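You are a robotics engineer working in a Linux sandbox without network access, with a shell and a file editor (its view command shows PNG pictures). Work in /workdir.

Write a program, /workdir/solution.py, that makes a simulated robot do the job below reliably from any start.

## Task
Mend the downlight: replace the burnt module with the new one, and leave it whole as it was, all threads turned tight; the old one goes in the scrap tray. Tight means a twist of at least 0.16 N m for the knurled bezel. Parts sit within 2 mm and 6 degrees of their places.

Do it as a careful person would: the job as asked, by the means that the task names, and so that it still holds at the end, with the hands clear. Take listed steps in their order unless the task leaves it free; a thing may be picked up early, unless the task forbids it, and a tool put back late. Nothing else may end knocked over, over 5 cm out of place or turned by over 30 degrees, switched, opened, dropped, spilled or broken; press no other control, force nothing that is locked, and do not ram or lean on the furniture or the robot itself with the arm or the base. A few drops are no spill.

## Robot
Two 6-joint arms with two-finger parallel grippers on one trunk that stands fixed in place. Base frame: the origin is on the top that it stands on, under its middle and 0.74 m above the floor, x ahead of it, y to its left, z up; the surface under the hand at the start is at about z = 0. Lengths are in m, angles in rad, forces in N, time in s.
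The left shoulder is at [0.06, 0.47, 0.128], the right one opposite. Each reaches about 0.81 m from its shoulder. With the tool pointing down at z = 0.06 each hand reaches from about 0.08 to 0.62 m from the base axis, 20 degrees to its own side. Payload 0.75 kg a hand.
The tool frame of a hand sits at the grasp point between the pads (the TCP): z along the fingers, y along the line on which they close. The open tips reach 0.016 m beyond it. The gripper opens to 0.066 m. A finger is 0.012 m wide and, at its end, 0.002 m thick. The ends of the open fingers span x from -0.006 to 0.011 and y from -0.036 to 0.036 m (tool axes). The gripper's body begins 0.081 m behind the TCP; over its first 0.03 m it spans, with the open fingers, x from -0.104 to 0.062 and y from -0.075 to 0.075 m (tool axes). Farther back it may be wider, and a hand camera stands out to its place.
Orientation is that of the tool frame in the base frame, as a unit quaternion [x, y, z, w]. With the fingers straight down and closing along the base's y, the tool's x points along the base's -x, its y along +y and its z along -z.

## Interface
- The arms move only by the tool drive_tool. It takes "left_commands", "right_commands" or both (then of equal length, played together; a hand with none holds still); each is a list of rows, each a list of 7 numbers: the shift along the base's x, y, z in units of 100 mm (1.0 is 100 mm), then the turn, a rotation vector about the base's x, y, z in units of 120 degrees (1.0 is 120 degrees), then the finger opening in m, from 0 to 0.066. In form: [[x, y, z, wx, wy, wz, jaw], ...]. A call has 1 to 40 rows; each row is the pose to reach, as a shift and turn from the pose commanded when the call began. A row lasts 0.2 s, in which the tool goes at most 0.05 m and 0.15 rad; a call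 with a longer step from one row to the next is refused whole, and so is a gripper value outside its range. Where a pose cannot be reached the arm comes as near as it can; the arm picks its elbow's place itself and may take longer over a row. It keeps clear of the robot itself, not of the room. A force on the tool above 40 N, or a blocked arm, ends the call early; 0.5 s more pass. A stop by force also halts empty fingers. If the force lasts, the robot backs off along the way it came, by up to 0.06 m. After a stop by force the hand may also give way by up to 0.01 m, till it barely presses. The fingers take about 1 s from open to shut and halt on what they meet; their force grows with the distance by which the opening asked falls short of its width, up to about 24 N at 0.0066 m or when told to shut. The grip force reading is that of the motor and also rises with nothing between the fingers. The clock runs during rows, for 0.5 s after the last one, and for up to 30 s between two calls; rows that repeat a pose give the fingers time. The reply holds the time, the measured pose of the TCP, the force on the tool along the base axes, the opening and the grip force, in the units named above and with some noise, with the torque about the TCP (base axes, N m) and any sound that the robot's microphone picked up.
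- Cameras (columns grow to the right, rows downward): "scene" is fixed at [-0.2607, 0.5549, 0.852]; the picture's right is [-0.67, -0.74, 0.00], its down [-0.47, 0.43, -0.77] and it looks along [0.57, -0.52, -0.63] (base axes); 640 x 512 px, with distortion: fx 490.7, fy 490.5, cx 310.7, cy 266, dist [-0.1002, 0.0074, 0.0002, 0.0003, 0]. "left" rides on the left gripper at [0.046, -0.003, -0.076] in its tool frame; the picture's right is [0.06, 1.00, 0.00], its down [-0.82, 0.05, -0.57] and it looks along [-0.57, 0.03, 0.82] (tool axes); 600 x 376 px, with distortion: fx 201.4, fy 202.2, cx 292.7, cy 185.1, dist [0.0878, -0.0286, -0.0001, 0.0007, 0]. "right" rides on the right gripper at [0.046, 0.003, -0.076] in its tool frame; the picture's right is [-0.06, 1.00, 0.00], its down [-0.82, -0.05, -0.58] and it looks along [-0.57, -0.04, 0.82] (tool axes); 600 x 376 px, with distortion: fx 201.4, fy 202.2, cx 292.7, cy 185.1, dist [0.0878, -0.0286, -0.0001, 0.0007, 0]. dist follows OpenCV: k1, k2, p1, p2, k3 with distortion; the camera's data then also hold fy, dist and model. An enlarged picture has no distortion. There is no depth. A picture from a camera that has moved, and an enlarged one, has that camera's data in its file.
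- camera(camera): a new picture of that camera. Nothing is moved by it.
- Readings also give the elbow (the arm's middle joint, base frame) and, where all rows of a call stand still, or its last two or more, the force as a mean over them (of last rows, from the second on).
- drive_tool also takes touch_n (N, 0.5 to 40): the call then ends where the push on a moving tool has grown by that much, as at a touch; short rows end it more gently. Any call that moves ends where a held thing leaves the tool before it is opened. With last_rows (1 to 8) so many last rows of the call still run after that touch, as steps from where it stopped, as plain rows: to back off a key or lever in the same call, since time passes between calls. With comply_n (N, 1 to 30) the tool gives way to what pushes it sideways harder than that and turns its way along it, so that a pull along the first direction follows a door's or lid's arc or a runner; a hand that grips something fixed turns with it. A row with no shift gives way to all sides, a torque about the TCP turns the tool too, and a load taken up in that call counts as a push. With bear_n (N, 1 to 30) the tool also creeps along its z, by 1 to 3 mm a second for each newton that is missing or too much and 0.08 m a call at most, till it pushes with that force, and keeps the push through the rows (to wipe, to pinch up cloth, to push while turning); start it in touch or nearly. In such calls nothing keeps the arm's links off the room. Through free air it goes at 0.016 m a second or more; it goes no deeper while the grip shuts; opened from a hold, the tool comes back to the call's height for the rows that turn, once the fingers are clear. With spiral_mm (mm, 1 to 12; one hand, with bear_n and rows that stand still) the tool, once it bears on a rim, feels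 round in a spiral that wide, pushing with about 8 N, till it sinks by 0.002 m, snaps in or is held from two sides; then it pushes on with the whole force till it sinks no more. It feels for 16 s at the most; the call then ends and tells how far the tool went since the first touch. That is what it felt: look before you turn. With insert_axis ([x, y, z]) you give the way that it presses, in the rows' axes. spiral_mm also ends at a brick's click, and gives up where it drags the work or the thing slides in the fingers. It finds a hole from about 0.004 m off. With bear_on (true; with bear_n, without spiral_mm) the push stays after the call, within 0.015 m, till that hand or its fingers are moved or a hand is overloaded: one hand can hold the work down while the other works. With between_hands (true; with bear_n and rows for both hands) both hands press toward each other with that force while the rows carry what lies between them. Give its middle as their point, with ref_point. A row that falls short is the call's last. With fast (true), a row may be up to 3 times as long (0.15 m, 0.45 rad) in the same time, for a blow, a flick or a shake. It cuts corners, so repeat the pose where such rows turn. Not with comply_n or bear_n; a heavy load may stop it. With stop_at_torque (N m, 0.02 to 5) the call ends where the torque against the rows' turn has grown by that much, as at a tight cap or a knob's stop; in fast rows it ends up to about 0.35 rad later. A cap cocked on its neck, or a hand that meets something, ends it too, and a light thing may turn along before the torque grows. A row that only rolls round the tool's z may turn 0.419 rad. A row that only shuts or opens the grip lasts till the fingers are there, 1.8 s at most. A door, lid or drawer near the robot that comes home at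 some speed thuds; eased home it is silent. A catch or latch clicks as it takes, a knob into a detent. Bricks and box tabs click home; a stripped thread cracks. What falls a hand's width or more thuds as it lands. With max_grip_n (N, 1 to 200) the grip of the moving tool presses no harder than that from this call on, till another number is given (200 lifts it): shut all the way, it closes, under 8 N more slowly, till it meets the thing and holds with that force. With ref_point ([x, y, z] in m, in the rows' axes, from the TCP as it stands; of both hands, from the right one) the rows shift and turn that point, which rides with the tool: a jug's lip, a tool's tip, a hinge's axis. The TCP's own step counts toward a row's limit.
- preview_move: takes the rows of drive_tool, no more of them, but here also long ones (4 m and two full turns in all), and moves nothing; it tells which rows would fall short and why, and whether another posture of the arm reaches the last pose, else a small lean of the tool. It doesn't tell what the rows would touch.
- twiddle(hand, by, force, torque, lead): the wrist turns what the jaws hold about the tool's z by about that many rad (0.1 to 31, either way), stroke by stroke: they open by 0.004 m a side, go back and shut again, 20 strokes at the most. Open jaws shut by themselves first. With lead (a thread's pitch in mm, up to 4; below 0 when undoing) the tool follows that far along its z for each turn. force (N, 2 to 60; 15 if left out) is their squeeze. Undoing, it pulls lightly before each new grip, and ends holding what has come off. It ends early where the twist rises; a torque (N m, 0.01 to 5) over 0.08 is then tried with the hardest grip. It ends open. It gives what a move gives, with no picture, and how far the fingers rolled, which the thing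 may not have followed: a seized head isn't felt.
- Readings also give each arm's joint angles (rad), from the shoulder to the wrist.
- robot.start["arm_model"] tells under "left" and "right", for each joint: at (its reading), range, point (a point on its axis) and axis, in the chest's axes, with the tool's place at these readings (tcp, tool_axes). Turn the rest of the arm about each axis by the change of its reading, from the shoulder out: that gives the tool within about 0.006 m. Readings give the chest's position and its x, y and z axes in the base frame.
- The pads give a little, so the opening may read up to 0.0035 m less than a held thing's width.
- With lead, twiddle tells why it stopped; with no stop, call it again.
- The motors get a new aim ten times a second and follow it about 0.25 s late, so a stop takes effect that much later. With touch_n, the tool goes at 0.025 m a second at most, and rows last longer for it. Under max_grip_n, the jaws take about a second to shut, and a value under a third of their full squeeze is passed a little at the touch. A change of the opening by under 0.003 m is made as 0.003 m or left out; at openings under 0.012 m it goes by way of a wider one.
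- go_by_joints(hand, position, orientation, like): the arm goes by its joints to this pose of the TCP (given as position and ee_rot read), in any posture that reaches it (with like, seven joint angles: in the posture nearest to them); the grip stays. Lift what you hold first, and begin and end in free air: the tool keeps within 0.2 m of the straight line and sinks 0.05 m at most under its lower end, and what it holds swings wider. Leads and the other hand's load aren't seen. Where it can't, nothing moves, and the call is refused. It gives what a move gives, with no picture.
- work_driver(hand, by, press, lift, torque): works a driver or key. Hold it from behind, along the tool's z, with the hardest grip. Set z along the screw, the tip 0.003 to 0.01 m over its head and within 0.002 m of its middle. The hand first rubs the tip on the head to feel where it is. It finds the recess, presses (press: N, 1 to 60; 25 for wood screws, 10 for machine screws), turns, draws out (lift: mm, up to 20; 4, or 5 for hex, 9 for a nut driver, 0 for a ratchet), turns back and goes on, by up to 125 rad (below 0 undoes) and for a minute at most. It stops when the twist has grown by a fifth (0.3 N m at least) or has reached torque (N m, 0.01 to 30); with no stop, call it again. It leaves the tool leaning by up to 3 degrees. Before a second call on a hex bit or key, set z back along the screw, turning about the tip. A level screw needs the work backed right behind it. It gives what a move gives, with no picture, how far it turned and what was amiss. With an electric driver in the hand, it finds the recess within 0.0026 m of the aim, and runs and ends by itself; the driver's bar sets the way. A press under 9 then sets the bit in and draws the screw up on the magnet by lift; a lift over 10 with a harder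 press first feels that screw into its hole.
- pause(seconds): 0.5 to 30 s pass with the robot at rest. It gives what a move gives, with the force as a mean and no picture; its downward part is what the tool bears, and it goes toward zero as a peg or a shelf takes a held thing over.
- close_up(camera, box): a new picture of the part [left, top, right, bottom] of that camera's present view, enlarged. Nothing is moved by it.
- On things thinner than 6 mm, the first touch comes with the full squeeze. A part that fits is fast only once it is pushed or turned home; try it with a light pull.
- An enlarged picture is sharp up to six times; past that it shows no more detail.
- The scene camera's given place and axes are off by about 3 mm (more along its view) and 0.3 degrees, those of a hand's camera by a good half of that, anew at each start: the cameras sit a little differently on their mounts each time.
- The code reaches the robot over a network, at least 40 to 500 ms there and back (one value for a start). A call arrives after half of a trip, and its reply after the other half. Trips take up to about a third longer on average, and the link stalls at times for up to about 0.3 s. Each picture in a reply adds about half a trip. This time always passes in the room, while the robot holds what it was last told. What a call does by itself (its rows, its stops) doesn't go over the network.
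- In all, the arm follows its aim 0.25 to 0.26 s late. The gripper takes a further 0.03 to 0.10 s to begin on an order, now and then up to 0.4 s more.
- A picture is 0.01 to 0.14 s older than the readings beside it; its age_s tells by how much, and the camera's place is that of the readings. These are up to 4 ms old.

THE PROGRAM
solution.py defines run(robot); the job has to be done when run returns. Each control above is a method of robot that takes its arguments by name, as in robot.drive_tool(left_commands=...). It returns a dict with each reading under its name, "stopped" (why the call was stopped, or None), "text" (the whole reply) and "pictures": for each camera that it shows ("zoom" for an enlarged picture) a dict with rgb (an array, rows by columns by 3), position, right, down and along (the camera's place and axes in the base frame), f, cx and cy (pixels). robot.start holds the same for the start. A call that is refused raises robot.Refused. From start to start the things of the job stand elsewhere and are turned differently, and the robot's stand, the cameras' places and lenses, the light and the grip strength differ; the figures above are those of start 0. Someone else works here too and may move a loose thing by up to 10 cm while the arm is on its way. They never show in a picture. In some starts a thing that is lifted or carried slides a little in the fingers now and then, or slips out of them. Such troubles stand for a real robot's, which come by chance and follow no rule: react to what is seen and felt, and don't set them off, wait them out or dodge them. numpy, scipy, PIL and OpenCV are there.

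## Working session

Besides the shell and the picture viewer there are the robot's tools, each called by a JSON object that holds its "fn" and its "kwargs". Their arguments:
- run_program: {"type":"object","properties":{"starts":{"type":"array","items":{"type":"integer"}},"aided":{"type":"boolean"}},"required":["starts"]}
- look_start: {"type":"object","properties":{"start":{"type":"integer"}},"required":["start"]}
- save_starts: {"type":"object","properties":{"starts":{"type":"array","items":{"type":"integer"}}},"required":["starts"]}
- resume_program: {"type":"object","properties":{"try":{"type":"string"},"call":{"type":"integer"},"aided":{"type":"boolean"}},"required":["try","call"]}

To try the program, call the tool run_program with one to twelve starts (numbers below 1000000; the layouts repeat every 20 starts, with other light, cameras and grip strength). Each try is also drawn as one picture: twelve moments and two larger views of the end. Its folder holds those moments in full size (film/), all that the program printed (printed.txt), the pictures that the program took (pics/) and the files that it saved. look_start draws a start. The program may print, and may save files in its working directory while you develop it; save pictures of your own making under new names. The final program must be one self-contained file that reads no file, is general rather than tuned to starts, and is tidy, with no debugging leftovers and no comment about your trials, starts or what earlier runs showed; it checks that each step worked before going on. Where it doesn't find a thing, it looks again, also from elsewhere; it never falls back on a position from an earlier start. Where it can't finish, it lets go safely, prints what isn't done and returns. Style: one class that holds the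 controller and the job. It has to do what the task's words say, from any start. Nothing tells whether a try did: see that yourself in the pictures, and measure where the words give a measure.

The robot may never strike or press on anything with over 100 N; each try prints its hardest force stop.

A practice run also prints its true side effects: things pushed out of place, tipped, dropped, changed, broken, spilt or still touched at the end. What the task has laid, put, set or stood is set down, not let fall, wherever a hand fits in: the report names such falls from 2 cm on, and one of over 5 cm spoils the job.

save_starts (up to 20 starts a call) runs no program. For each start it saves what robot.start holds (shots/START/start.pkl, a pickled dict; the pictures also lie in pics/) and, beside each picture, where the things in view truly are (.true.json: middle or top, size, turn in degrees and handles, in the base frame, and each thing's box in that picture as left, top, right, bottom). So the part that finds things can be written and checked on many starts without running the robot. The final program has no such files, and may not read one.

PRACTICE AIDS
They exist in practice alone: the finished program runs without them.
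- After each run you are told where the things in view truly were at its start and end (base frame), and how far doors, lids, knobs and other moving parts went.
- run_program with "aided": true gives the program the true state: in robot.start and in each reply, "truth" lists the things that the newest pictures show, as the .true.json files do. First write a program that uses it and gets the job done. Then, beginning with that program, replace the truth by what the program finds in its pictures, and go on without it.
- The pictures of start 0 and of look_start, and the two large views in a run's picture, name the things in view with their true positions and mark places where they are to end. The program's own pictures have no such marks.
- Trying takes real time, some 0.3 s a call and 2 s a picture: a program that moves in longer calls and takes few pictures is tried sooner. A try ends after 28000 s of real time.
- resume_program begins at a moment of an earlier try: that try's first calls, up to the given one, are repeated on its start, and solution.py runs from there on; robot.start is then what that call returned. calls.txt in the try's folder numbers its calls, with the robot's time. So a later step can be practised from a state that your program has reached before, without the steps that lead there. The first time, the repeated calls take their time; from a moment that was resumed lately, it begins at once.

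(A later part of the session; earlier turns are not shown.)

```bash
cd /workdir; cat src/b_vision.py
```

```text
# ---------------------------------------------------------------- pictures

BENCH = np.array([92.0, 134.0, 108.0])  # pictures are balanced so that the bench has this colour


def camera_pose(picture):
    return pose_of(picture["position"], [picture["right"], picture["down"], picture["along"]])


def project(lens, points):
    """Pixels of points given in the camera's frame."""
    depth = np.maximum(points[..., 2], 1e-3)
    x, y = points[..., 0] / depth, points[..., 1] / depth
    if lens.get("dist") is not None:
        r2 = np.minimum(x * x + y * y, 2.5)
        bend = 1 + lens["dist"][0] * r2 + lens["dist"][1] * r2 * r2
        x, y = x * bend, y * bend
    return np.stack([lens["f"] * x + lens["cx"], lens.get("fy", lens["f"]) * y + lens["cy"]], -1)


def make_view(picture, pose):
    """A colour-balanced picture with a soft mask for each colour that matters."""
    image = cv2.GaussianBlur(np.asarray(picture["rgb"], np.float32), (0, 0), 0.7)
    r, g, b = cv2.split(image)
    bench = (g > 1.2 * r) & (g > 1.1 * b) & (g > 50)
    if bench.mean() > 0.01:
        image *= (BENCH / np.median(image[bench], axis=0)).astype(np.float32)
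    r, g, b = cv2.split(image)
    light = (r + g + b) / 3
    scale = light + 15
    green = ramp((g - np.maximum(r, b)) / scale, 0.06, 0.14) * ramp(light, 35, 50)
    blue = ramp((b - np.maximum(r, g)) / scale, 0.15, 0.35) * ramp(b, 40, 60)
    yellow = ramp((np.minimum(r, g) - b) / scale, 0.42, 0.6)
    red = ramp((r - g) / scale, 0.4, 0.7)
    brown = ramp((r - b) / scale, 0.18, 0.3) * (1 - yellow) * (1 - red)
    grey = (1 - green) * (1 - blue) * (1 - yellow) * (1 - red) * (1 - brown)
    masks = dict(green=green, blue=blue, yellow=yellow, red=red, brown=brown, any=np.ones_like(light),
                 dim=ramp(light, 85, 65) * (1 - blue) * (1 - brown) * (1 - red),
                 dark=grey * ramp(light, 75, 55), pale=grey * ramp(light, 55, 75))
    return SimpleNamespace(lens=picture, pose=pose, image=image, light=light, masks=masks)


def shrunk(view, factor):
    """A view with fewer pixels."""
    lens = view.lens
    return make_view(dict(rgb=cv2.resize(view.image, None, fx=factor, fy=factor, interpolation=cv2.INTER_AREA),
                          f=lens["f"] * factor, fy=lens.get("fy", lens["f"]) * factor, dist=lens.get("dist"),
                          cx=(lens["cx"] + 0.5) * factor - 0.5, cy=(lens["cy"] + 0.5) * factor - 0.5), view.pose)


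def mask(view, colours):
    if colours.startswith("not "):
        return 1 - mask(view, colours[4:])
    if colours not in view.masks:
        view.masks[colours] = np.minimum(1, sum(view.masks[name] for name in colours.split()))
    return view.masks[colours]


def sample(image, pixels):
    flat = pixels.reshape(len(pixels), -1, 2).astype(np.float32)
    values = cv2.remap(image, flat[..., 0], flat[..., 1], cv2.INTER_LINEAR, borderMode=cv2.BORDER_CONSTANT)
    return values.reshape(pixels.shape[:-1] + image.shape[2:])


# ---------------------------------------------------------------- outlines
# An edge is its points with their directions along it and outward. An outline is a list of
# (edge, colours inside, colours outside) in a thing's own frame, as seen from an eye in that frame.

ZC = 0.004
SHADES = {"lighter": 1, "darker": -1}


def rim(radius, z, count=90, x=0):
    """A level circle."""
    angle = np.arange(count) * 2 * np.pi / count
    out = np.c_[np.cos(angle), np.sin(angle), 0 * angle]
    return out * radius + (x, 0, z), out[:, [1, 0, 2]] * (-1, 1, 0), out


def ring(radius, z, count=16):
    return rim(radius, z, count)[0]


def only(edge, keep):
    return tuple(part[keep] for part in edge)


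def join(edges):
    return tuple(np.concatenate(part) for part in zip(*edges))


def mark(eye, edge, way, steep=0.2):
    """A rim on a face that looks up (way 1) or down (way -1), where it is seen steeply enough."""
    return only(edge, way * unit(eye - edge[0])[:, 2] > steep)


def crease(eye, radius, z, way):
    """The near side of the rim of such a face."""
    edge = mark(eye, rim(radius, z), way, 0.1)
    return only(edge, (unit((eye - edge[0]) * (1, 1, 0)) * edge[2]).sum(1) > 0.15)


def turned(eye, *corners):
    """The silhouette of a round body whose convex profile has these corners (radius, z), from its foot up."""
    corners, edges = np.array(corners), []
    faces = np.vstack([(0, -1), unit(np.diff(corners, axis=0))[:, ::-1] * (1, -1), (0, 1)])
    for corner, below, above in zip(corners, faces, faces[1:]):
        points, along, out = rim(*corner)
        normals = np.array([out * face[0] + UP * face[1] for face in (below, above)])
        shown = (normals * (eye - points)).sum(2) > 0
        edges.append(only((points, along, normals.sum(0)), shown[0] != shown[1]))
    (radius, low), (_, high) = corners[corners[:, 0] == corners[:, 0].max()]
    if norm(eye[:2]) > radius:
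        for way in -1, 1:
            angle = np.arctan2(eye[1], eye[0]) + way * np.arccos(radius / norm(eye[:2]))
            out = np.array([np.cos(angle), np.sin(angle), 0])
            edges.append(stretch(out * radius + UP * low, out * radius + UP * high, out, 0.0014))
    return join(edges)


def stretch(start, end, out, step=0.002):
    points = np.linspace(start, end, int(norm(end - start) / step) + 1)[1:-1]
    return points, np.tile(unit(end - start), (len(points), 1)), np.tile(out, (len(points), 1))


def block(eye, low, high, rounding):
    """The silhouette of a box with rounded edges."""
    corners, edges = np.array([np.add(low, rounding), np.subtract(high, rounding)]), []
    for axis in range(3):
        a, b = (axis + 1) % 3, (axis + 2) % 3
        for i, j in np.ndindex(2, 2):
            ends, out = corners.copy(), np.zeros(3)
            ends[:, a], ends[:, b], out[a], out[b] = corners[i, a], corners[j, b], 2 * i - 1, 2 * j - 1
            faces = out * (eye - ends[0]) > rounding
            if faces[a] != faces[b]:
                across = unit(np.cross(ends[1] - ends[0], eye - ends[0]))
                across *= np.sign(across @ out)
                edges.append(stretch(*(ends + rounding * across), across))
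    return join(edges)


def past_cylinder(edge, eye, radius, low, high):
    """What an upright cylinder leaves in sight of an edge."""
    points, ray = edge[0], eye - edge[0] + 1e-12
    span = np.sort(np.c_[low - points[:, 2], high - points[:, 2]] / ray[:, 2:], 1).clip(0, 1)
    nearest = -(points[:, :2] * ray[:, :2]).sum(1) / (ray[:, :2] ** 2).sum(1)
    nearest = np.clip(nearest, span[:, 0], span[:, 1])
    return only(edge, (span[:, 1] <= span[:, 0]) | (apart(points + nearest[:, None] * ray, 0) > radius))


def past_box(edge, eye, low, high):
    """What a box leaves in sight of an edge."""
    a, b = ((corner - edge[0]) / (eye - edge[0] + 1e-12) for corner in (low, high))
    return only(edge, np.maximum(np.minimum(a, b).max(1), 0) >= np.minimum(np.maximum(a, b).min(1), 1))


def lamp_outline(eye):
    """The jig's plate and its two blue blocks, with the closed lamp between them."""
    blocks = [np.array([(-0.0221, a, 0.0063), (0.0221, b, 0.03105)]) for a, b in ((0.027, 0.0502), (-0.0502, -0.027))]
    corners = np.array([(1, 1, 1), (-1, 1, 1), (-1, -1, 1), (1, -1, 1)]) * (0.045, 0.07, 0.0085)
    plate = join([stretch(a, b, unit((a + b) * (1, 1, 0))) for a, b in zip(corners, np.roll(corners, 1, 0))])
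    for low, high in blocks:
        plate = past_box(plate, eye, low - 0.002, high + 0.002)
    jaws = join([block(eye, low, high, 0.00225) for low, high in blocks])
    bezel = turned(eye, (0.0287, 0.0485), (0.0287, 0.0987), (0.0273, 0.1))
    return [(past_cylinder(plate, eye, 0.031, 0, 0.105), "pale", "green"),
            (past_cylinder(only(jaws, jaws[0][:, 2] > 0.0115), eye, 0.031, 0, 0.105), "blue", "pale green"),
            (only(bezel, bezel[0][:, 2] > 0.049), "dim", "lighter")]


def bezel_outline(eye):
    return [(turned(eye, (0.0287, 0), (0.0287, 0.0502), (0.0273, 0.0515)), "dim", "lighter"),
            (mark(eye, rim(0.019, 0.0515), 1), "any", "any"),
            (mark(eye, rim(0.0257, 0), -1), "any", "any")]


def grooves(eye, z):
    """The outermost dark ring on the lens."""
    return [(mark(eye, rim(radius, z), 1, 0.5), "any", shade) for radius, shade in ((0.01636, "lighter"), (0.01486, "darker"))]


def lens_outline(eye):
    disc = turned(eye, (0.0225, 0.005), (0.0225, 0.01175), (0.0213, 0.013))
    boss = turned(eye, (0.0165, 0), (0.0183, 0.002), (0.0183, 0.005))
    creases = [crease(eye, 0.0225, 0.01175, 1), crease(eye, 0.0225, 0.005, -1),
               crease(eye, 0.0165, 0, -1), past_cylinder(boss, eye, 0.0225, 0.0049, 0.013)]
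    return [(past_cylinder(disc, eye, 0.0175, 0, 0.005), "pale", "green dark blue red"), (join(creases), "any", "any"),
            *grooves(eye, 0.013)]


def reflector_outline(eye):
    """It mirrors whatever is round it, so its edges have no colours of their own."""
    return [(join([turned(eye, (0.0225, 0), (0.0225, 0.018)),
                   crease(eye, 0.0225, 0.018, 1), mark(eye, rim(0.0196, 0.018), 1), mark(eye, rim(0.012, ZC), 1, 0.85),
                   crease(eye, 0.0225, 0, -1), mark(eye, rim(0.0134, 0), -1)]), "any", "any")]


def pair_outline(eye):
    """The lens on the reflector."""
    body = turned(eye, (0.0225, 0), (0.0225, 0.02475), (0.0213, 0.026))
    upper = body[0][:, 2] > 0.018
    return [(only(body, upper), "pale", "green dark blue red"),
            (join([only(body, ~upper), crease(eye, 0.0225, 0.02475, 1)]), "any", "any"),
            (crease(eye, 0.0225, 0.018, 1), "any", "darker"), *grooves(eye, 0.026)]


def module_outline(eye, body, surround, emitter):
    disc = past_cylinder(turned(eye, (0.0205, 0), (0.0205, 0.011)), eye, 0.0115, 0.011, 0.015)
    dome = past_cylinder(turned(eye, (0.012, 0.011), (0.012, 0.0129), (0.01, 0.015)), eye, 0.0205, 0, 0.0111)
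    creases = [crease(eye, 0.0205, 0.011, 1), crease(eye, 0.0205, 0, -1), only(dome, dome[0][:, 2] > 0.012)]
    return [(disc, body, surround), (join(creases), "any", "any"), (mark(eye, rim(0.0085, 0.015), 1), emitter, body)]


def burnt_outline(eye):
    return module_outline(eye, "brown", "not brown", "dark pale")


def new_outline(eye):
    dots = mark(eye, join([rim(0.00184, 0.0111, 16, x) for x in (-0.016, 0.016)]), 1)
    return module_outline(eye, "pale", "green dark blue red", "yellow") + [(dots, "yellow brown", "pale")]


# ---------------------------------------------------------------- the things of the job
# Each has its own frame, with the origin at the middle of its foot.

def patch(xs, ys, z):
    """A grid of points, mirrored into all four quarters."""
    return np.array([(a * x, b * y, z) for x in xs for y in ys for a in (-1, 1) for b in (-1, 1)])


def border(x, y, z):
    return np.vstack([patch([x], np.linspace(0.1, 0.9, 3) * y, z), patch(np.linspace(0.1, 0.9, 3) * x, [y], z)])


# Swatches are the colours that a thing shows at points of its frame; sure is how well they have to fit.
LAMP = SimpleNamespace(name="lamp", sure=0.3, swatches=[
    [("blue", patch([0.005, 0.017], [0.034, 0.044], 0.031))], [("dim", ring(0.024, 0.1))], [("pale", ring(0.008, 0.097))],
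    [("pale dark blue", border(0.038, 0.063, 0.008))], [("green", border(0.058, 0.083, 0))]])
TRAY = SimpleNamespace(name="scrap tray", sure=0.17, swatches=[
    [("red", border(0.055, 0.07, 0.034)), ("green", border(0.065, 0.08, 0.034))],
    [("not green", border(0.055, 0.07, 0.034))], [("not green", border(0.044, 0.059, 0))],
    [("not red", border(0.07, 0.085, 0.034))]])

# hold and waist: heights of the finger pads on a part that stands upright and on one that doesn't;
# entry and seat: heights of its foot as it meets the lamp and at home.
Part = namedtuple("Part", "name radius height hold waist entry seat colours outline")
BURNT = Part("burnt module", 0.0205, 0.015, 0.009, 0.0055, 0.068, 0.06, "brown", burnt_outline)
NEW = Part("new module", 0.0205, 0.015, 0.009, 0.0055, 0.068, 0.06, "pale yellow", new_outline)
REFLECTOR = Part("reflector", 0.0225, 0.018, 0.011, 0.009, 0.0755, 0.071, "pale dark", reflector_outline)
LENS = Part("lens", 0.0225, 0.013, 0.011, 0.009, 0.089, 0.084, "pale", lens_outline)
PAIR = Part("reflector with its lens", 0.0225, 0.026, 0.011, 0.011, 0.0755, 0.071, "pale dark", pair_outline)
BEZEL = Part("bezel", 0.0287, 0.0515, 0.027, 0.026, 0.097, 0.053, "dim", bezel_outline)
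PARTS = BURNT, NEW, REFLECTOR, LENS, PAIR, BEZEL
BASES = {NEW: None, PAIR: NEW, REFLECTOR: NEW, LENS: REFLECTOR, BEZEL: PAIR}  # what each part is to sit on


def middle_of(part, pose):
    return place(pose, UP * part.height / 2)


def rise_of(part, pose):
    """Half the height that a part takes up in a pose."""
    return part.radius * np.sin(tilt_of(pose)) + part.height / 2 * abs(pose[2, 2])


def base_of(part, pose):
    """The point on which a part stands in a pose."""
    return middle_of(part, pose) - UP * rise_of(part, pose)


def stood(part, pose, point):
    return shifted(pose, point - base_of(part, pose))


def flipped(part, pose):
    return pose @ frame(UP * 2 * part.waist, (np.pi, 0, 0))


def ways_to_lie(part, point, tilts):
    """Poses of a part at a point, tilted by some angles in degrees, to all sides."""
    return [stood(part, frame(turn=UP * yaw) @ frame(turn=(0, tilt, 0)), point) for tilt in np.radians(tilts)
            for yaw in np.linspace(0, 2 * np.pi, max(1, round(24 * np.sin(tilt))), endpoint=False)]


def at_rest(pose):
    """Whether a round part stands on an end or lies on its side."""
    return abs(np.sin(2 * tilt_of(pose))) < 0.25


# ---------------------------------------------------------------- searching

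def grid(xs, ys, step):
    return np.array([(x, y, 0) for x in np.arange(*xs, step) for y in np.arange(*ys, step)])


def coverage(view, spots, *swatches):
    """For each spot, the share of the points round it at which all swatches (mask, points) hold together."""
    shares = []
    for some in np.array_split(spots, len(spots) // 30000 + 1):
        shown = [sample(colours, project(view.lens, place(inv(view.pose), some[:, None] + points)))
                 for colours, points in swatches]
        shares.append(np.prod(shown, 0).mean(1))
    return np.concatenate(shares)


def search(view, thing):
    """The pose on the bench at which a thing's swatches fit a picture best, if they fit well."""
    best, pose, spots = thing.sure, None, grid((0.0, 0.7), (-0.6, 0.6), 0.004)
    for yaw in np.arange(18) * np.pi / 18:
        turn, left, score = frame(turn=UP * yaw), spots, np.ones(len(spots))
        for swatch in thing.swatches:
            if len(left):
                score = score * coverage(view, left, *((mask(view, a), place(turn, b)) for a, b in swatch))
                left, score = left[score > 0.05], score[score > 0.05]
        if len(left) and score.max() > best:
            top = (score > 0.9 * score.max()) & (apart(left, left[score.argmax()]) < 0.03)
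            best, pose = score.max(), shifted(turn, left[top].mean(0))
    return pose


def leads(view, part, posts, near):
    """Places on the bench that show a blot of a part's colours apart from known posts, the likeliest first."""
    known = np.zeros_like(view.light)
    for x, y, top, radius in posts:
        corners = place(inv(view.pose), np.vstack([ring(radius + 0.004, z) for z in (0, top)]) + (x, y, 0))
        if corners[:, 2].min() > 0.02:
            cv2.fillConvexPoly(known, cv2.convexHull(project(view.lens, corners).astype(np.int32)), 1)
    size, facing = np.hypot(part.radius, part.height / 2), frame(turn=turn_of(view.pose))
    spots = grid((-0.05, 0.65), (-0.65, 0.65), 0.005) + UP * part.hold
    blot = place(facing, np.vstack([ring(share * part.radius, 0, 8) for share in (0.3, 0.8)]))
    score = coverage(view, spots, (mask(view, part.colours) * (1 - known), blot))
    spots, score = np.vstack([spots[score > 0.1], UP]), np.r_[score[score > 0.1], 0]
    free, halo = np.maximum(mask(view, "green"), known), place(facing, ring(1.2 * size + 0.005, 0))
    score *= coverage(view, spots, (free, halo), (free, -halo)) ** 2
    score *= (score > 0.04) * np.exp(-apart(spots, near) / 0.3)
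    while score.max() > 0:
        close = apart(spots, spots[score.argmax()])
        yield spots[(close < size) & (score > 0.8 * score.max())].mean(0) * (1, 1, 0)
        score[close < 2 * size] = 0


# ---------------------------------------------------------------- fitting

def drawn(view, seen, edge):
    """Those points of an edge that lie in the picture, their pixels and outward directions there."""
    points, along, out = edge
    pixels, ahead, beside = project(view.lens, place(seen, [points, points + 1e-4 * along, points + 1e-4 * out]))
    normals = unit(ahead - pixels)[:, ::-1] * (1, -1)
    normals *= np.sign((normals * (beside - pixels)).sum(1))[:, None]
    return only((points, pixels, normals), ((pixels > 4) & (pixels < np.array(view.light.shape[::-1]) - 5)).all(1))


def belongs(view, inside, outside, inner, outer):
    """How well two sets of pixels show an edge's inside and outside; each is a function that picks from an image."""
    if outside in SHADES:
        return inner(mask(view, inside)) * ramp(SHADES[outside] * (outer(view.light) - inner(view.light)), 0, 8)
    return inner(mask(view, inside)) * outer(mask(view, outside))


def evidence(view, inside, outside, direction, border):
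    """Where a picture shows edges of some colours whose outside lies in one of sixteen directions."""
    key = inside, outside, direction, border
    if key not in view.masks:
        angles = direction * np.pi / 8 + np.arange(4) * np.pi / 2
        inner, left, outer, right = (
            partial(cv2.warpAffine, M=np.c_[np.eye(2), 2.5 * np.array([np.cos(angle), np.sin(angle)])],
                    dsize=view.light.shape[::-1], borderMode=cv2.BORDER_REPLICATE) for angle in angles)
        across, along = (norm(a(view.image) - b(view.image), axis=2) for a, b in ((inner, outer), (left, right)))
        shown = (0.3 + 0.7 * belongs(view, inside, outside, inner, outer)) * ramp(across - 1.5 * along, 3, 20)
        view.masks[key] = np.pad(shown, border)
    return view.masks[key]


def slide(view, pose, outline, reach):
    """Shift a pose level, by up to reach pixels, to where its outline fits best; also gives how well it does."""
    seen, votes, count = inv(view.pose) @ pose, np.zeros((2 * reach + 1,) * 2, np.float32), 10
    for edge, inside, outside in outline(inv(seen)[:3, 3]):
        _, pixels, normals = only(drawn(view, seen, edge), slice(None, None, 2))
        directions = np.round(np.arctan2(normals[:, 1], normals[:, 0]) * 8 / np.pi).astype(int) % 16
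        for (x, y), direction in zip(pixels.round().astype(int), directions):
            votes += evidence(view, inside, outside, direction, reach)[y:y + len(votes), x:x + len(votes)]
        count += len(pixels)
    row, column = np.unravel_index(cv2.GaussianBlur(votes, (0, 0), 1).argmax(), votes.shape)
    seen[:2, 3] += (np.array([column, row]) - reach) * seen[2, 3] / view.lens["f"]
    seen[:3, 3] *= np.clip((pose - view.pose)[2, 3] / (view.pose[2, :3] @ seen[:3, 3]), 0.8, 1.25)
    return view.pose @ seen, votes.max() / count


def match_edges(view, seen, outline, reach):
    """Look along each outline point's normal for the colour change that belongs there."""
    found = [(np.zeros((0, 3)), np.zeros((0, 2)), np.zeros((0, 2)), np.zeros(0))]
    steps = np.arange(-reach - 2, reach + 3.0)
    for edge, inside, outside in outline(inv(seen)[:3, 3]):
        points, pixels, normals = drawn(view, seen, edge)
        if not len(points):
            continue
        lines = pixels[:, None] + steps[:, None] * normals[:, None]
        colour = sample(view.image, lines)
        change = norm(colour[:, 2:] - colour[:, :-2], axis=2)
        before, here, after = change[:, :-2], change[:, 1:-1], change[:, 2:]
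        fits = belongs(view, inside, outside, partial(sample, pixels=lines[:, :-4]), partial(sample, pixels=lines[:, 4:]))
        weight = np.maximum(fits, 0.25) * ramp(here, 5, 16) * (here >= before) * (here >= after)
        best = np.arange(len(points)), (weight * np.sqrt(here) * np.exp(-0.5 * (steps[2:-2] / reach) ** 2)).argmax(1)
        fine = 0.5 * (before - after)[best] / np.minimum((before + after - 2 * here)[best], -1e-6)
        offset = best[1] - reach + np.clip(fine, -0.5, 0.5)
        found.append((points, pixels + offset[:, None] * normals, normals, weight[best]))
    return join(found)


def fit(view, pose, outline, spread=(0.01,) * 3 + (0.1,) * 3, reaches=(12, 6, 3, 3)):
    """The pose that lays an outline on the picture's edges; spread is how well the guess is known."""
    guess, x, prior = inv(view.pose) @ pose, np.zeros(6), np.array(spread) ** -2.0

    def misfit(x):
        return ((project(view.lens, place(guess @ frame(x[:3], x[3:]), points)) - pixels) * normals).sum(1)

    for reach in reaches:
        points, pixels, normals, weight = match_edges(view, guess @ frame(x[:3], x[3:]), outline, reach)
        miss = misfit(x)
        jac = np.stack([(misfit(x + 1e-6 * e) - miss) / 1e-6 for e in np.eye(6)], 1)
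        for scale in np.geomspace(reach / 2, max(0.5, reach / 8), 4):
            trust = weight / (1 + (miss / scale) ** 2) ** 2 / max(1, scale) ** 2
            certainty = jac.T @ (trust[:, None] * jac) + np.diag(prior)
            step = -np.linalg.solve(certainty, jac.T @ (trust * miss) + prior * x)
            x, miss = x + step, miss + jac @ step
    good = ((np.abs(miss) < 1.2) * ramp(weight, 0, 0.5)).sum()
    return SimpleNamespace(pose=view.pose @ guess @ frame(x[:3], x[3:]), spread=inv(certainty),
                           share=good / max(120, len(miss)), score=good - 0.4 * len(miss))


def fit_part(view, pose, part):
    """Fit a part's outline; the new module is also turned to its two dots."""
    found = fit(view, pose, part.outline, reaches=(5, 4, 3, 3))
    if part is NEW:
        dots = coverage(view, place(found.pose, ring(0.016, 0.011, 120)), (mask(view, "yellow brown"), np.zeros((1, 3))))
        dots = sum(np.roll(dots[:60] + dots[60:], k) * (4 - abs(k)) for k in range(-3, 4))
        found = fit(view, found.pose @ frame(turn=UP * wrap(dots.argmax() * np.pi / 60, np.pi)), part.outline, reaches=(4, 3))
    found.part = part
    return found


def best_of(fits):
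    """The best of some fits, if it is good enough to be believed."""
    best = max(fits, key=lambda found: found.score)
    return best if best.share > 0.5 else None


def measure(view, part, guesses, reach):
    """Fits of a part's outline, from coarse to fine, to a place within reach of some guessed poses."""
    scale = view.lens["f"] / norm((guesses[0] - view.pose)[:3, 3])
    factor = min(1, 1400 / scale)
    small = shrunk(view, factor)
    slid = sorted((slide(small, pose, part.outline, int(reach * scale * factor)) for pose in guesses), key=lambda x: -x[1])
    rough = [fit(small, pose, part.outline, (0.005,) * 3 + (0.1,) * 3, (5, 4, 3)) for pose, _ in slid[:12]]
    return [fit_part(view, found.pose, part) for found in sorted(rough, key=lambda found: -found.score)[:4]]


def recognise(view, parts, point, reach):
    """Which of some parts stands within reach of a point, and how it lies."""
    fits = []
    for part in parts:
        for tilts in ([0, 15],) if part is PAIR else ([0, 180], [90], [15, 30, 45, 60, 75, 105, 120, 135, 150, 165]):
            fits += measure(view, part, ways_to_lie(part, point, tilts), reach)
    fits += [fit_part(view, flipped(found.part, found.pose), found.part)
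             for found in fits if found.share > 0.4 and found.part is not PAIR]
    for found in fits:
        found.score += 15 * at_rest(found.pose)
    return best_of(fits)


# ---------------------------------------------------------------- room

def hull(jaw):
    """Points on the outside of a gripper, in its tool frame."""
    fingers = [patch([0.008 + 0.1 * back], [jaw / 2 + 0.003 + 0.2 * back], 0.016 - back)
               for back in np.arange(0, 0.08, 0.015)]
    return np.vstack([*fingers, patch(np.linspace(0.012, 0.083, 4), [0.015, 0.045, 0.075], -0.081) - (0.021, 0, 0)])


def lift(points, posts, margin, slope):
    """How far some points would have to rise to be over the bench and over posts with sloping sides."""
    gaps = np.maximum(0, apart(points[:, None, :2], posts[:, :2]) - posts[:, 3] - margin)
    return (np.maximum(0, (posts[:, 2] - slope * gaps).max(1)) - points[:, 2]).max()


def laying(part, axis):
    """How best to put down a part whose axis in the tool's frame is given.

    Gives a cost, which grows with the quarter turns still needed to right it, and the direction to point up."""
    options = []
    for quarters in 0, 1, -1, 2:
        up = place(frame(turn=(0, quarters * np.pi / 2, 0)), axis)
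        if LEANS[0] < lean_of(up) < LEANS[1]:
            options.append(((lean_of(up) - LEAN) ** 2 + 3 * abs(quarters) * (part is not BURNT), up))
    return min(options, key=lambda option: option[0])
```

```bash
cd /workdir; cat src/c_ctl.py
```

```text
class Mender:
    """Drives both arms and does the job. A step that goes wrong raises RuntimeError."""

    def __init__(self, robot):
        self.robot = robot
        self.state = dict(robot.start)
        self.lenses = dict(robot.start["pictures"])
        self.arms = {side: self.make_arm(side) for side in ("left", "right")}
        self.worker = None  # the arm that works at the lamp
        self.jig = None
        self.stack = [BURNT, LENS, BEZEL]  # what sits on the lamp, from the bottom up
        self.loose = {}  # by name: each thing on the bench, and its pose

    # ------------------------------------------------------------ readings

    def make_arm(self, side):
        model = self.state["arm_model"][side]
        chest = pose_of(self.state["chest position"], self.state["chest axes"])
        signs = MIRROR if side == "left" else np.ones(6)
        arm = SimpleNamespace(
            side=side, signs=signs, zero=np.array(model["at"])[JOINTS] * signs,
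            points=place(chest, np.array(model["point"])[JOINTS]),
            axes=unit(np.array(model["axis"])[JOINTS] @ chest[:3, :3].T) * signs[:, None],
            tool=chest @ pose_of(model["tcp"], model["tool_axes"]),
            errors=np.zeros(len(ARM_ERRORS)), doubt=np.diag(ARM_ERRORS ** 2), slack=np.zeros(6),
            jaw=OPEN, part=None, held=None)
        arm.shoulder, arm.q = arm.points[1], arm.zero.copy()
        arm.mount = inv(arm.tool) @ camera_pose(self.lenses[side])
        arm.aim = inverse(arm, tool_pose(place(arm.tool, PADS) + 0.008 * UP, heading_of(arm.tool)), arm.q)
        return arm

    def ask(self, control, **arguments):
        try:
            reply = getattr(self.robot, control)(**arguments)
        except self.robot.Refused as refusal:
            raise RuntimeError(f"the robot refused: {refusal}") from refusal
        self.state.update(reply)
        for side, arm in self.arms.items():
            if side + "_position" in reply:
                pose = frame(reply[side + "_position"], Rotation.from_quat(reply[side + "_ee_rot"]).as_rotvec())
                arm.q = inverse(arm, pose, np.array(reply[side + "_joint angles"])[JOINTS] * arm.signs)
        return reply

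    def hand(self, arm):
        return true_tool(arm, arm.q, arm.errors)

    def tip(self, arm):
        """The point of the tool that is steered: the held part's foot, or else the pads."""
        return arm.held[:3, 3] if arm.part else PADS

    def other(self, arm):
        return self.arms["left" if arm.side == "right" else "right"]

    def push(self, arm):
        """The upward force on a hand."""
        return self.state[arm.side + "_contact_force"][2]

    def twist(self, arm):
        """The torque with which a hand screws in."""
        return self.state[arm.side + "_ft_torque"][2]

    def holds(self, arm, part):
        return arm.jaw == 0 and abs(self.state[arm.side + "_grip_width"] - 2 * part.radius + 0.0015) < 0.004

    def bearing(self, arm, point):
        return np.arctan2(point[1] - arm.shoulder[1], point[0] - arm.shoulder[0])

    def joints_for(self, arm, pose, near=None):
        """The joint readings at which the tool truly has this pose."""
        q = near
        if near is None:
            bearing = self.bearing(arm, pose[:3, 3])
            q = np.array([bearing, 0.1, 1.7, 0, 1.3, wrap(bearing - heading_of(pose))])
        q = inverse(arm, shifted(pose, -arm.errors[18:]), q)
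        return q - arm.errors[:6] - arm.errors[6:12] * forward(arm, q)[1][2]

    # ------------------------------------------------------------ moving

    def drive(self, arm, aims, **options):
        """Play joint aims as rows, keeping track of the aim and of each joint's slack; tells if a stop ended it."""
        aims = [aim for a, b in zip([arm.aim, *aims], aims) for aim in short_steps(arm, a, b)]
        for first in range(0, len(aims), 40):
            path, before = np.array([arm.aim, *aims[first:first + 40]]), arm.q
            start, *poses = (forward(arm, aim)[0] for aim in path)
            rows = [[*(pose - start)[:3, 3] * 10, *turn_of(pose @ inv(start)) / np.radians(120), arm.jaw]
                    for pose in poses]
            reply = self.ask("drive_tool", **{arm.side + "_commands": np.array(rows).tolist()}, **options)
            moved = arm.q - before
            if reply["stopped"]:
                path = np.concatenate([np.linspace(a, b, 20) for a, b in zip(path, path[1:])])
                path = path[:norm(path - (arm.aim + moved), axis=1).argmin() + 1]
            if len(rows) == 1:
                slack = np.clip(arm.slack + path[-1] - arm.aim - moved, -PLAY, PLAY)
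                arm.slack = np.where(np.abs(moved) > 0.003, np.sign(moved) * PLAY, slack)
            else:
                for step in np.diff(path, axis=0):
                    arm.slack = np.clip(arm.slack + step, -PLAY, PLAY)
            arm.aim = path[-1]
            if reply["stopped"]:
                if not options:
                    raise RuntimeError(reply["stopped"])
                return True
        return False

    def follow(self, arm, path):
        """Lead the joints along a path, with each aim ahead of its joint by the joint's play."""
        aims, slack, last = [], arm.slack, arm.q
        for q in path:
            slack, last = np.clip(slack + 4 * (q - last), -PLAY, PLAY), q
            aims.append(arm.aim + q - arm.q + slack - arm.slack)
        self.drive(arm, aims)

    def travel(self, arm, goal, raised=None):
        """Go straight to a tool pose; raised, if given, lifts each pose of the way."""
        start, end = self.hand(arm), self.joints_for(arm, goal)
        shift, tilt = (goal - start)[:3, 3], swing(start[:3, 2], goal[:3, 2])
        swept = max(norm(tilt), abs(end[0] - arm.q[0])) + abs(end[5] - arm.q[5])
        count = int(max(norm(shift) / (0.02 if arm.part else 0.03), swept / 0.11)) + 1
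        path, q = [], arm.q
        for share in np.arange(1, count + 1) / count:
            pose = frame(turn=tilt * share) @ start
            pose[:3, 3] = start[:3, 3] + shift * share
            q = self.joints_for(arm, pose, q)
            path.append(np.r_[q[:5], arm.q[5] + (end[5] - arm.q[5]) * share])
        if raised:
            path = [self.joints_for(arm, raised(true_tool(arm, q, arm.errors)), q) for q in path]
        self.follow(arm, path)

    def obstacles(self, but=None):
        """The posts of the jig, the lamp and each thing that is known to lie on the bench."""
        top = self.stack[-1].seat + self.stack[-1].height if self.stack else NEW.entry
        shapes = ([UP * top], 0.03), (patch([0.011], [0.039], 0.031), 0.015), (patch([0.02], [0.015, 0.045], 0.009), 0.028)
        posts = [(*point, radius) for points, radius in shapes for point in place(self.jig, points)]
        return np.array(posts + [post for thing, pose in self.loose.values() if thing is not but
                                 for post in posts_of(thing, pose)])

    def hop(self, arm, goal):
        """Go to a tool pose, rising over whatever stands in the way."""
        start, posts, points = self.hand(arm), self.obstacles(), hull(OPEN)
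        if arm.part:
            rims = [ring(arm.part.radius, z) for z in (0, arm.part.height)]
            points = np.vstack([hull(2 * arm.part.radius), place(arm.held, np.vstack(rims))])

        def raised(pose):
            slopes = [end[2, 3] - apart(pose[:3, 3], end[:3, 3]) - pose[2, 3] for end in (start, goal)]
            least = (0.02 if arm.part else 0.06) - place(pose, points)[:, 2].min()
            return shifted(pose, UP * max(lift(place(pose, points), posts, 0.015, 1) + 0.015, least, *slopes))

        if apart(start[:3, 3], goal[:3, 3]) > 0.015 or start[:3, 2] @ goal[:3, 2] < 0.95:
            if raised(start)[2, 3] > start[2, 3] + 0.003:
                self.travel(arm, raised(start))
            self.travel(arm, goal, raised)
            if raised(goal)[2, 3] < goal[2, 3] + 0.003:
                return
        self.travel(arm, goal)

    def rise(self, arm, by):
        self.travel(arm, shifted(self.hand(arm), UP * by))

    def rest(self, arm):
        """Take a hand out of the way, to its own side."""
        goal = tool_pose((0.27, arm.shoulder[1], 0.26), 0)
        if apart(self.hand(arm)[:3, 3], goal[:3, 3]) > 0.05:
            if self.hand(arm)[2, 3] < 0.14:
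                self.rise(arm, 0.15 - self.hand(arm)[2, 3])
            self.travel(arm, goal)

    def nudge(self, arm, shift, turn):
        """Shift the tip by a little while turning the tool, allowing for the play in the joints."""
        pose, jac = forward(arm, arm.q)
        effect = jac[:3] - np.cross(pose[:3, :3] @ self.tip(arm), jac[3:].T).T
        aim, aim_jac = forward(arm, arm.aim)
        free = -0.8 * (PLAY + arm.slack), 0.8 * (PLAY - arm.slack)
        order = np.r_[0, 0, 0, turn]
        for gain in [1] + [0.8] * 7:
            turns = np.linalg.solve(aim_jac, order)
            order[:3] += gain * (shift - effect @ (turns - np.clip(turns, *free)))
        order[:3] *= min(1, 0.04 / (norm(order[:3]) + 1e-9))
        self.drive(arm, [inverse(arm, frame(aim[:3, 3] + order[:3], turn) @ frame(turn=turn_of(aim)), arm.aim)])

    def miss(self, arm, goal):
        """The shift of the tip, and the turn if it is worth making, that take the tool to a pose."""
        hand = self.hand(arm)
        turn = turn_of(goal @ inv(hand))
        return place(goal, self.tip(arm)) - place(hand, self.tip(arm)), turn * (norm(turn) > 0.01)

    def settle(self, arm, goal, within):
        """Nudge the tool until its tip is where it would be at a pose."""
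        for _ in range(12):
            shift, turn = self.miss(arm, goal)
            level = abs(shift[2]) < 0.0015
            if level and norm(shift[:2]) < within and norm(turn) < 0.02:
                return
            self.nudge(arm, shift * (0.8, 0.8, 0 if level else 0.6), 0.5 * turn)
        if norm(self.miss(arm, goal)[0]) > 0.004:
            raise RuntimeError("the hand does not get to its place")

    def creep(self, arm, goal, pace=0.004):
        """Go up or down to a tool pose until there or until something is met; tells how far short it is."""
        shift, turn = self.miss(arm, goal)
        way, free, stalls = np.sign(shift[2]), None, 0
        for _ in range(40):
            left = way * shift[2]
            if left < 0.001 or stalls > 3:
                break
            step, steer = min(pace, left), stalls < 2
            self.nudge(arm, np.r_[shift[:2] * steer, way * step], 0.6 * turn * steer)
            shift, turn = self.miss(arm, goal)
            stalls = stalls + 1 if left - way * shift[2] < 0.6 * step else 0
            against = -way * self.push(arm)
            if free is not None and against - free > (4 if stalls else 10):
                break
            if free is None or not stalls:
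                free = against
        return way * shift[2]

    def roll(self, arm, angle, pace=0.4, **options):
        """Turn the last joint alone; a positive angle screws a thread in."""
        count = int(abs(angle) / pace) + 1
        return self.drive(arm, [arm.aim + np.eye(6)[5] * angle * k / count for k in range(1, count + 1)], **options)

    def grip(self, arm, opening):
        arm.jaw = opening
        self.drive(arm, [arm.aim])

    # ------------------------------------------------------------ looking

    def look(self, camera, centre=None, radius=0.0):
        """A view from a camera: the whole picture, or enlarged round a ball."""
        lens, arm = self.lenses[camera], self.arms.get(camera)
        if centre is None:
            picture = self.ask("camera", camera=camera)["pictures"][camera]
        else:
            pose = true_camera(arm, arm.q, arm.errors) if arm else camera_pose(lens)
            corners = place(inv(pose), centre) + radius * np.vstack([np.eye(3), -np.eye(3)])
            pixels, size = project(lens, corners), np.array(np.shape(lens["rgb"])[1::-1])
            half = size * np.clip((np.ptp(pixels, axis=0) / size).max(), 1 / 6, 1) / 2
            middle = np.clip((pixels.min(0) + pixels.max(0)) / 2, half, size - half)
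            box = np.r_[middle - half, middle + half].round().astype(int).tolist()
            picture = self.ask("close_up", camera=camera, box=box)["pictures"]["zoom"]
        pose = camera_pose(picture)
        if arm:
            arm.q = inverse(arm, pose @ inv(arm.mount), arm.q)
            pose = true_camera(arm, arm.q, arm.errors)
        return make_view(picture, pose)

    def correct(self, arm, view, found, known, leeway):
        """Correct an arm's model by a thing that it sees, whose pose is known within some leeway.

        Gives the thing's pose as the corrected arm sees it, or None if the two don't agree."""
        seen = inv(view.pose) @ found.pose

        def misfit(errors):
            return twist_of(inv(true_camera(arm, arm.q, errors) @ seen) @ known)

        errors, noise = arm.errors, 2 * found.spread + np.diag(np.square(leeway))
        for _ in range(3):
            miss = misfit(errors)
            jac = np.stack([(misfit(errors + 1e-5 * e) - miss) / 1e-5 for e in np.eye(len(errors))], 1)
            weight, miss = inv(jac @ arm.doubt @ jac.T + noise), miss + jac @ (arm.errors - errors)
            gain = arm.doubt @ jac.T @ weight
            errors = arm.errors - gain @ miss
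        if miss @ weight @ miss > 80:
            return None
        arm.errors, arm.doubt = errors, arm.doubt - gain @ jac @ arm.doubt
        return true_camera(arm, arm.q, errors) @ seen

    def spy(self, thing, cameras):
        """A thing's rough pose from the first of some cameras that shows it plainly."""
        for camera in cameras:
            score, pose = search(self.look(camera), thing)
            if score > thing.sure:
                return pose
        return None

    def find(self, thing, cameras=("scene", "left", "right")):
        """Look for a thing on the bench, and go on looking from other places if it doesn't show."""
        pose = self.spy(thing, cameras)
        for x, y in ((0.27, 0.3), (0.27, 0.12), (0.2, 0.45)):
            for arm in self.arms.values():
                if pose is None and not arm.part and not self.other(arm).part:
                    self.rest(self.other(arm))
                    self.rest(arm)
                    pose = self.spy(thing, ["scene"])
                    if pose is None:
                        self.travel(arm, tool_pose((x, y * np.sign(arm.shoulder[1]), 0.24), 0, -0.2))
                        pose = self.spy(thing, [arm.side])
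        if pose is None:
            raise RuntimeError(f"the {thing.name} is nowhere to be seen")
        if thing is not LAMP:
            self.loose[thing.name] = thing, pose
        return pose

    def inspect(self, arm, part, guess, margin=0.014):
        """A close look at a part that should be near a pose."""
        middle = place(guess, UP * part.height / 2)
        view = self.look(arm.side, middle, np.hypot(part.radius, part.height / 2) + margin)
        pitches = (frame(middle, self.hand(arm)[:3, 1] * pitch) @ frame(-middle) for pitch in (0, 0.15, -0.15))
        return view, measure(view, [pitch @ guess for pitch in pitches], part, 70)

    def check_hold(self, arm):
        """Measure how the part lies in the hand."""
        for _ in range(2):
            if not self.holds(arm, arm.part):
                break
            _, found = self.inspect(arm, arm.part, self.hand(arm) @ arm.held, 0.007)
            if found:
                arm.held = inv(self.hand(arm)) @ found.pose
                return
        raise RuntimeError(f"the {arm.part.name} is not in the hand as it should be")

    def on_lamp(self, arm, part, height=None):
        """A part's pose in the jig's frame, if it is seen there."""
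        guess = self.jig @ frame(UP * (height or part.seat), UP * np.pi / 2)
        _, found = self.inspect(arm, part, guess, 0.007)
        return inv(self.jig) @ found.pose if found else None
```

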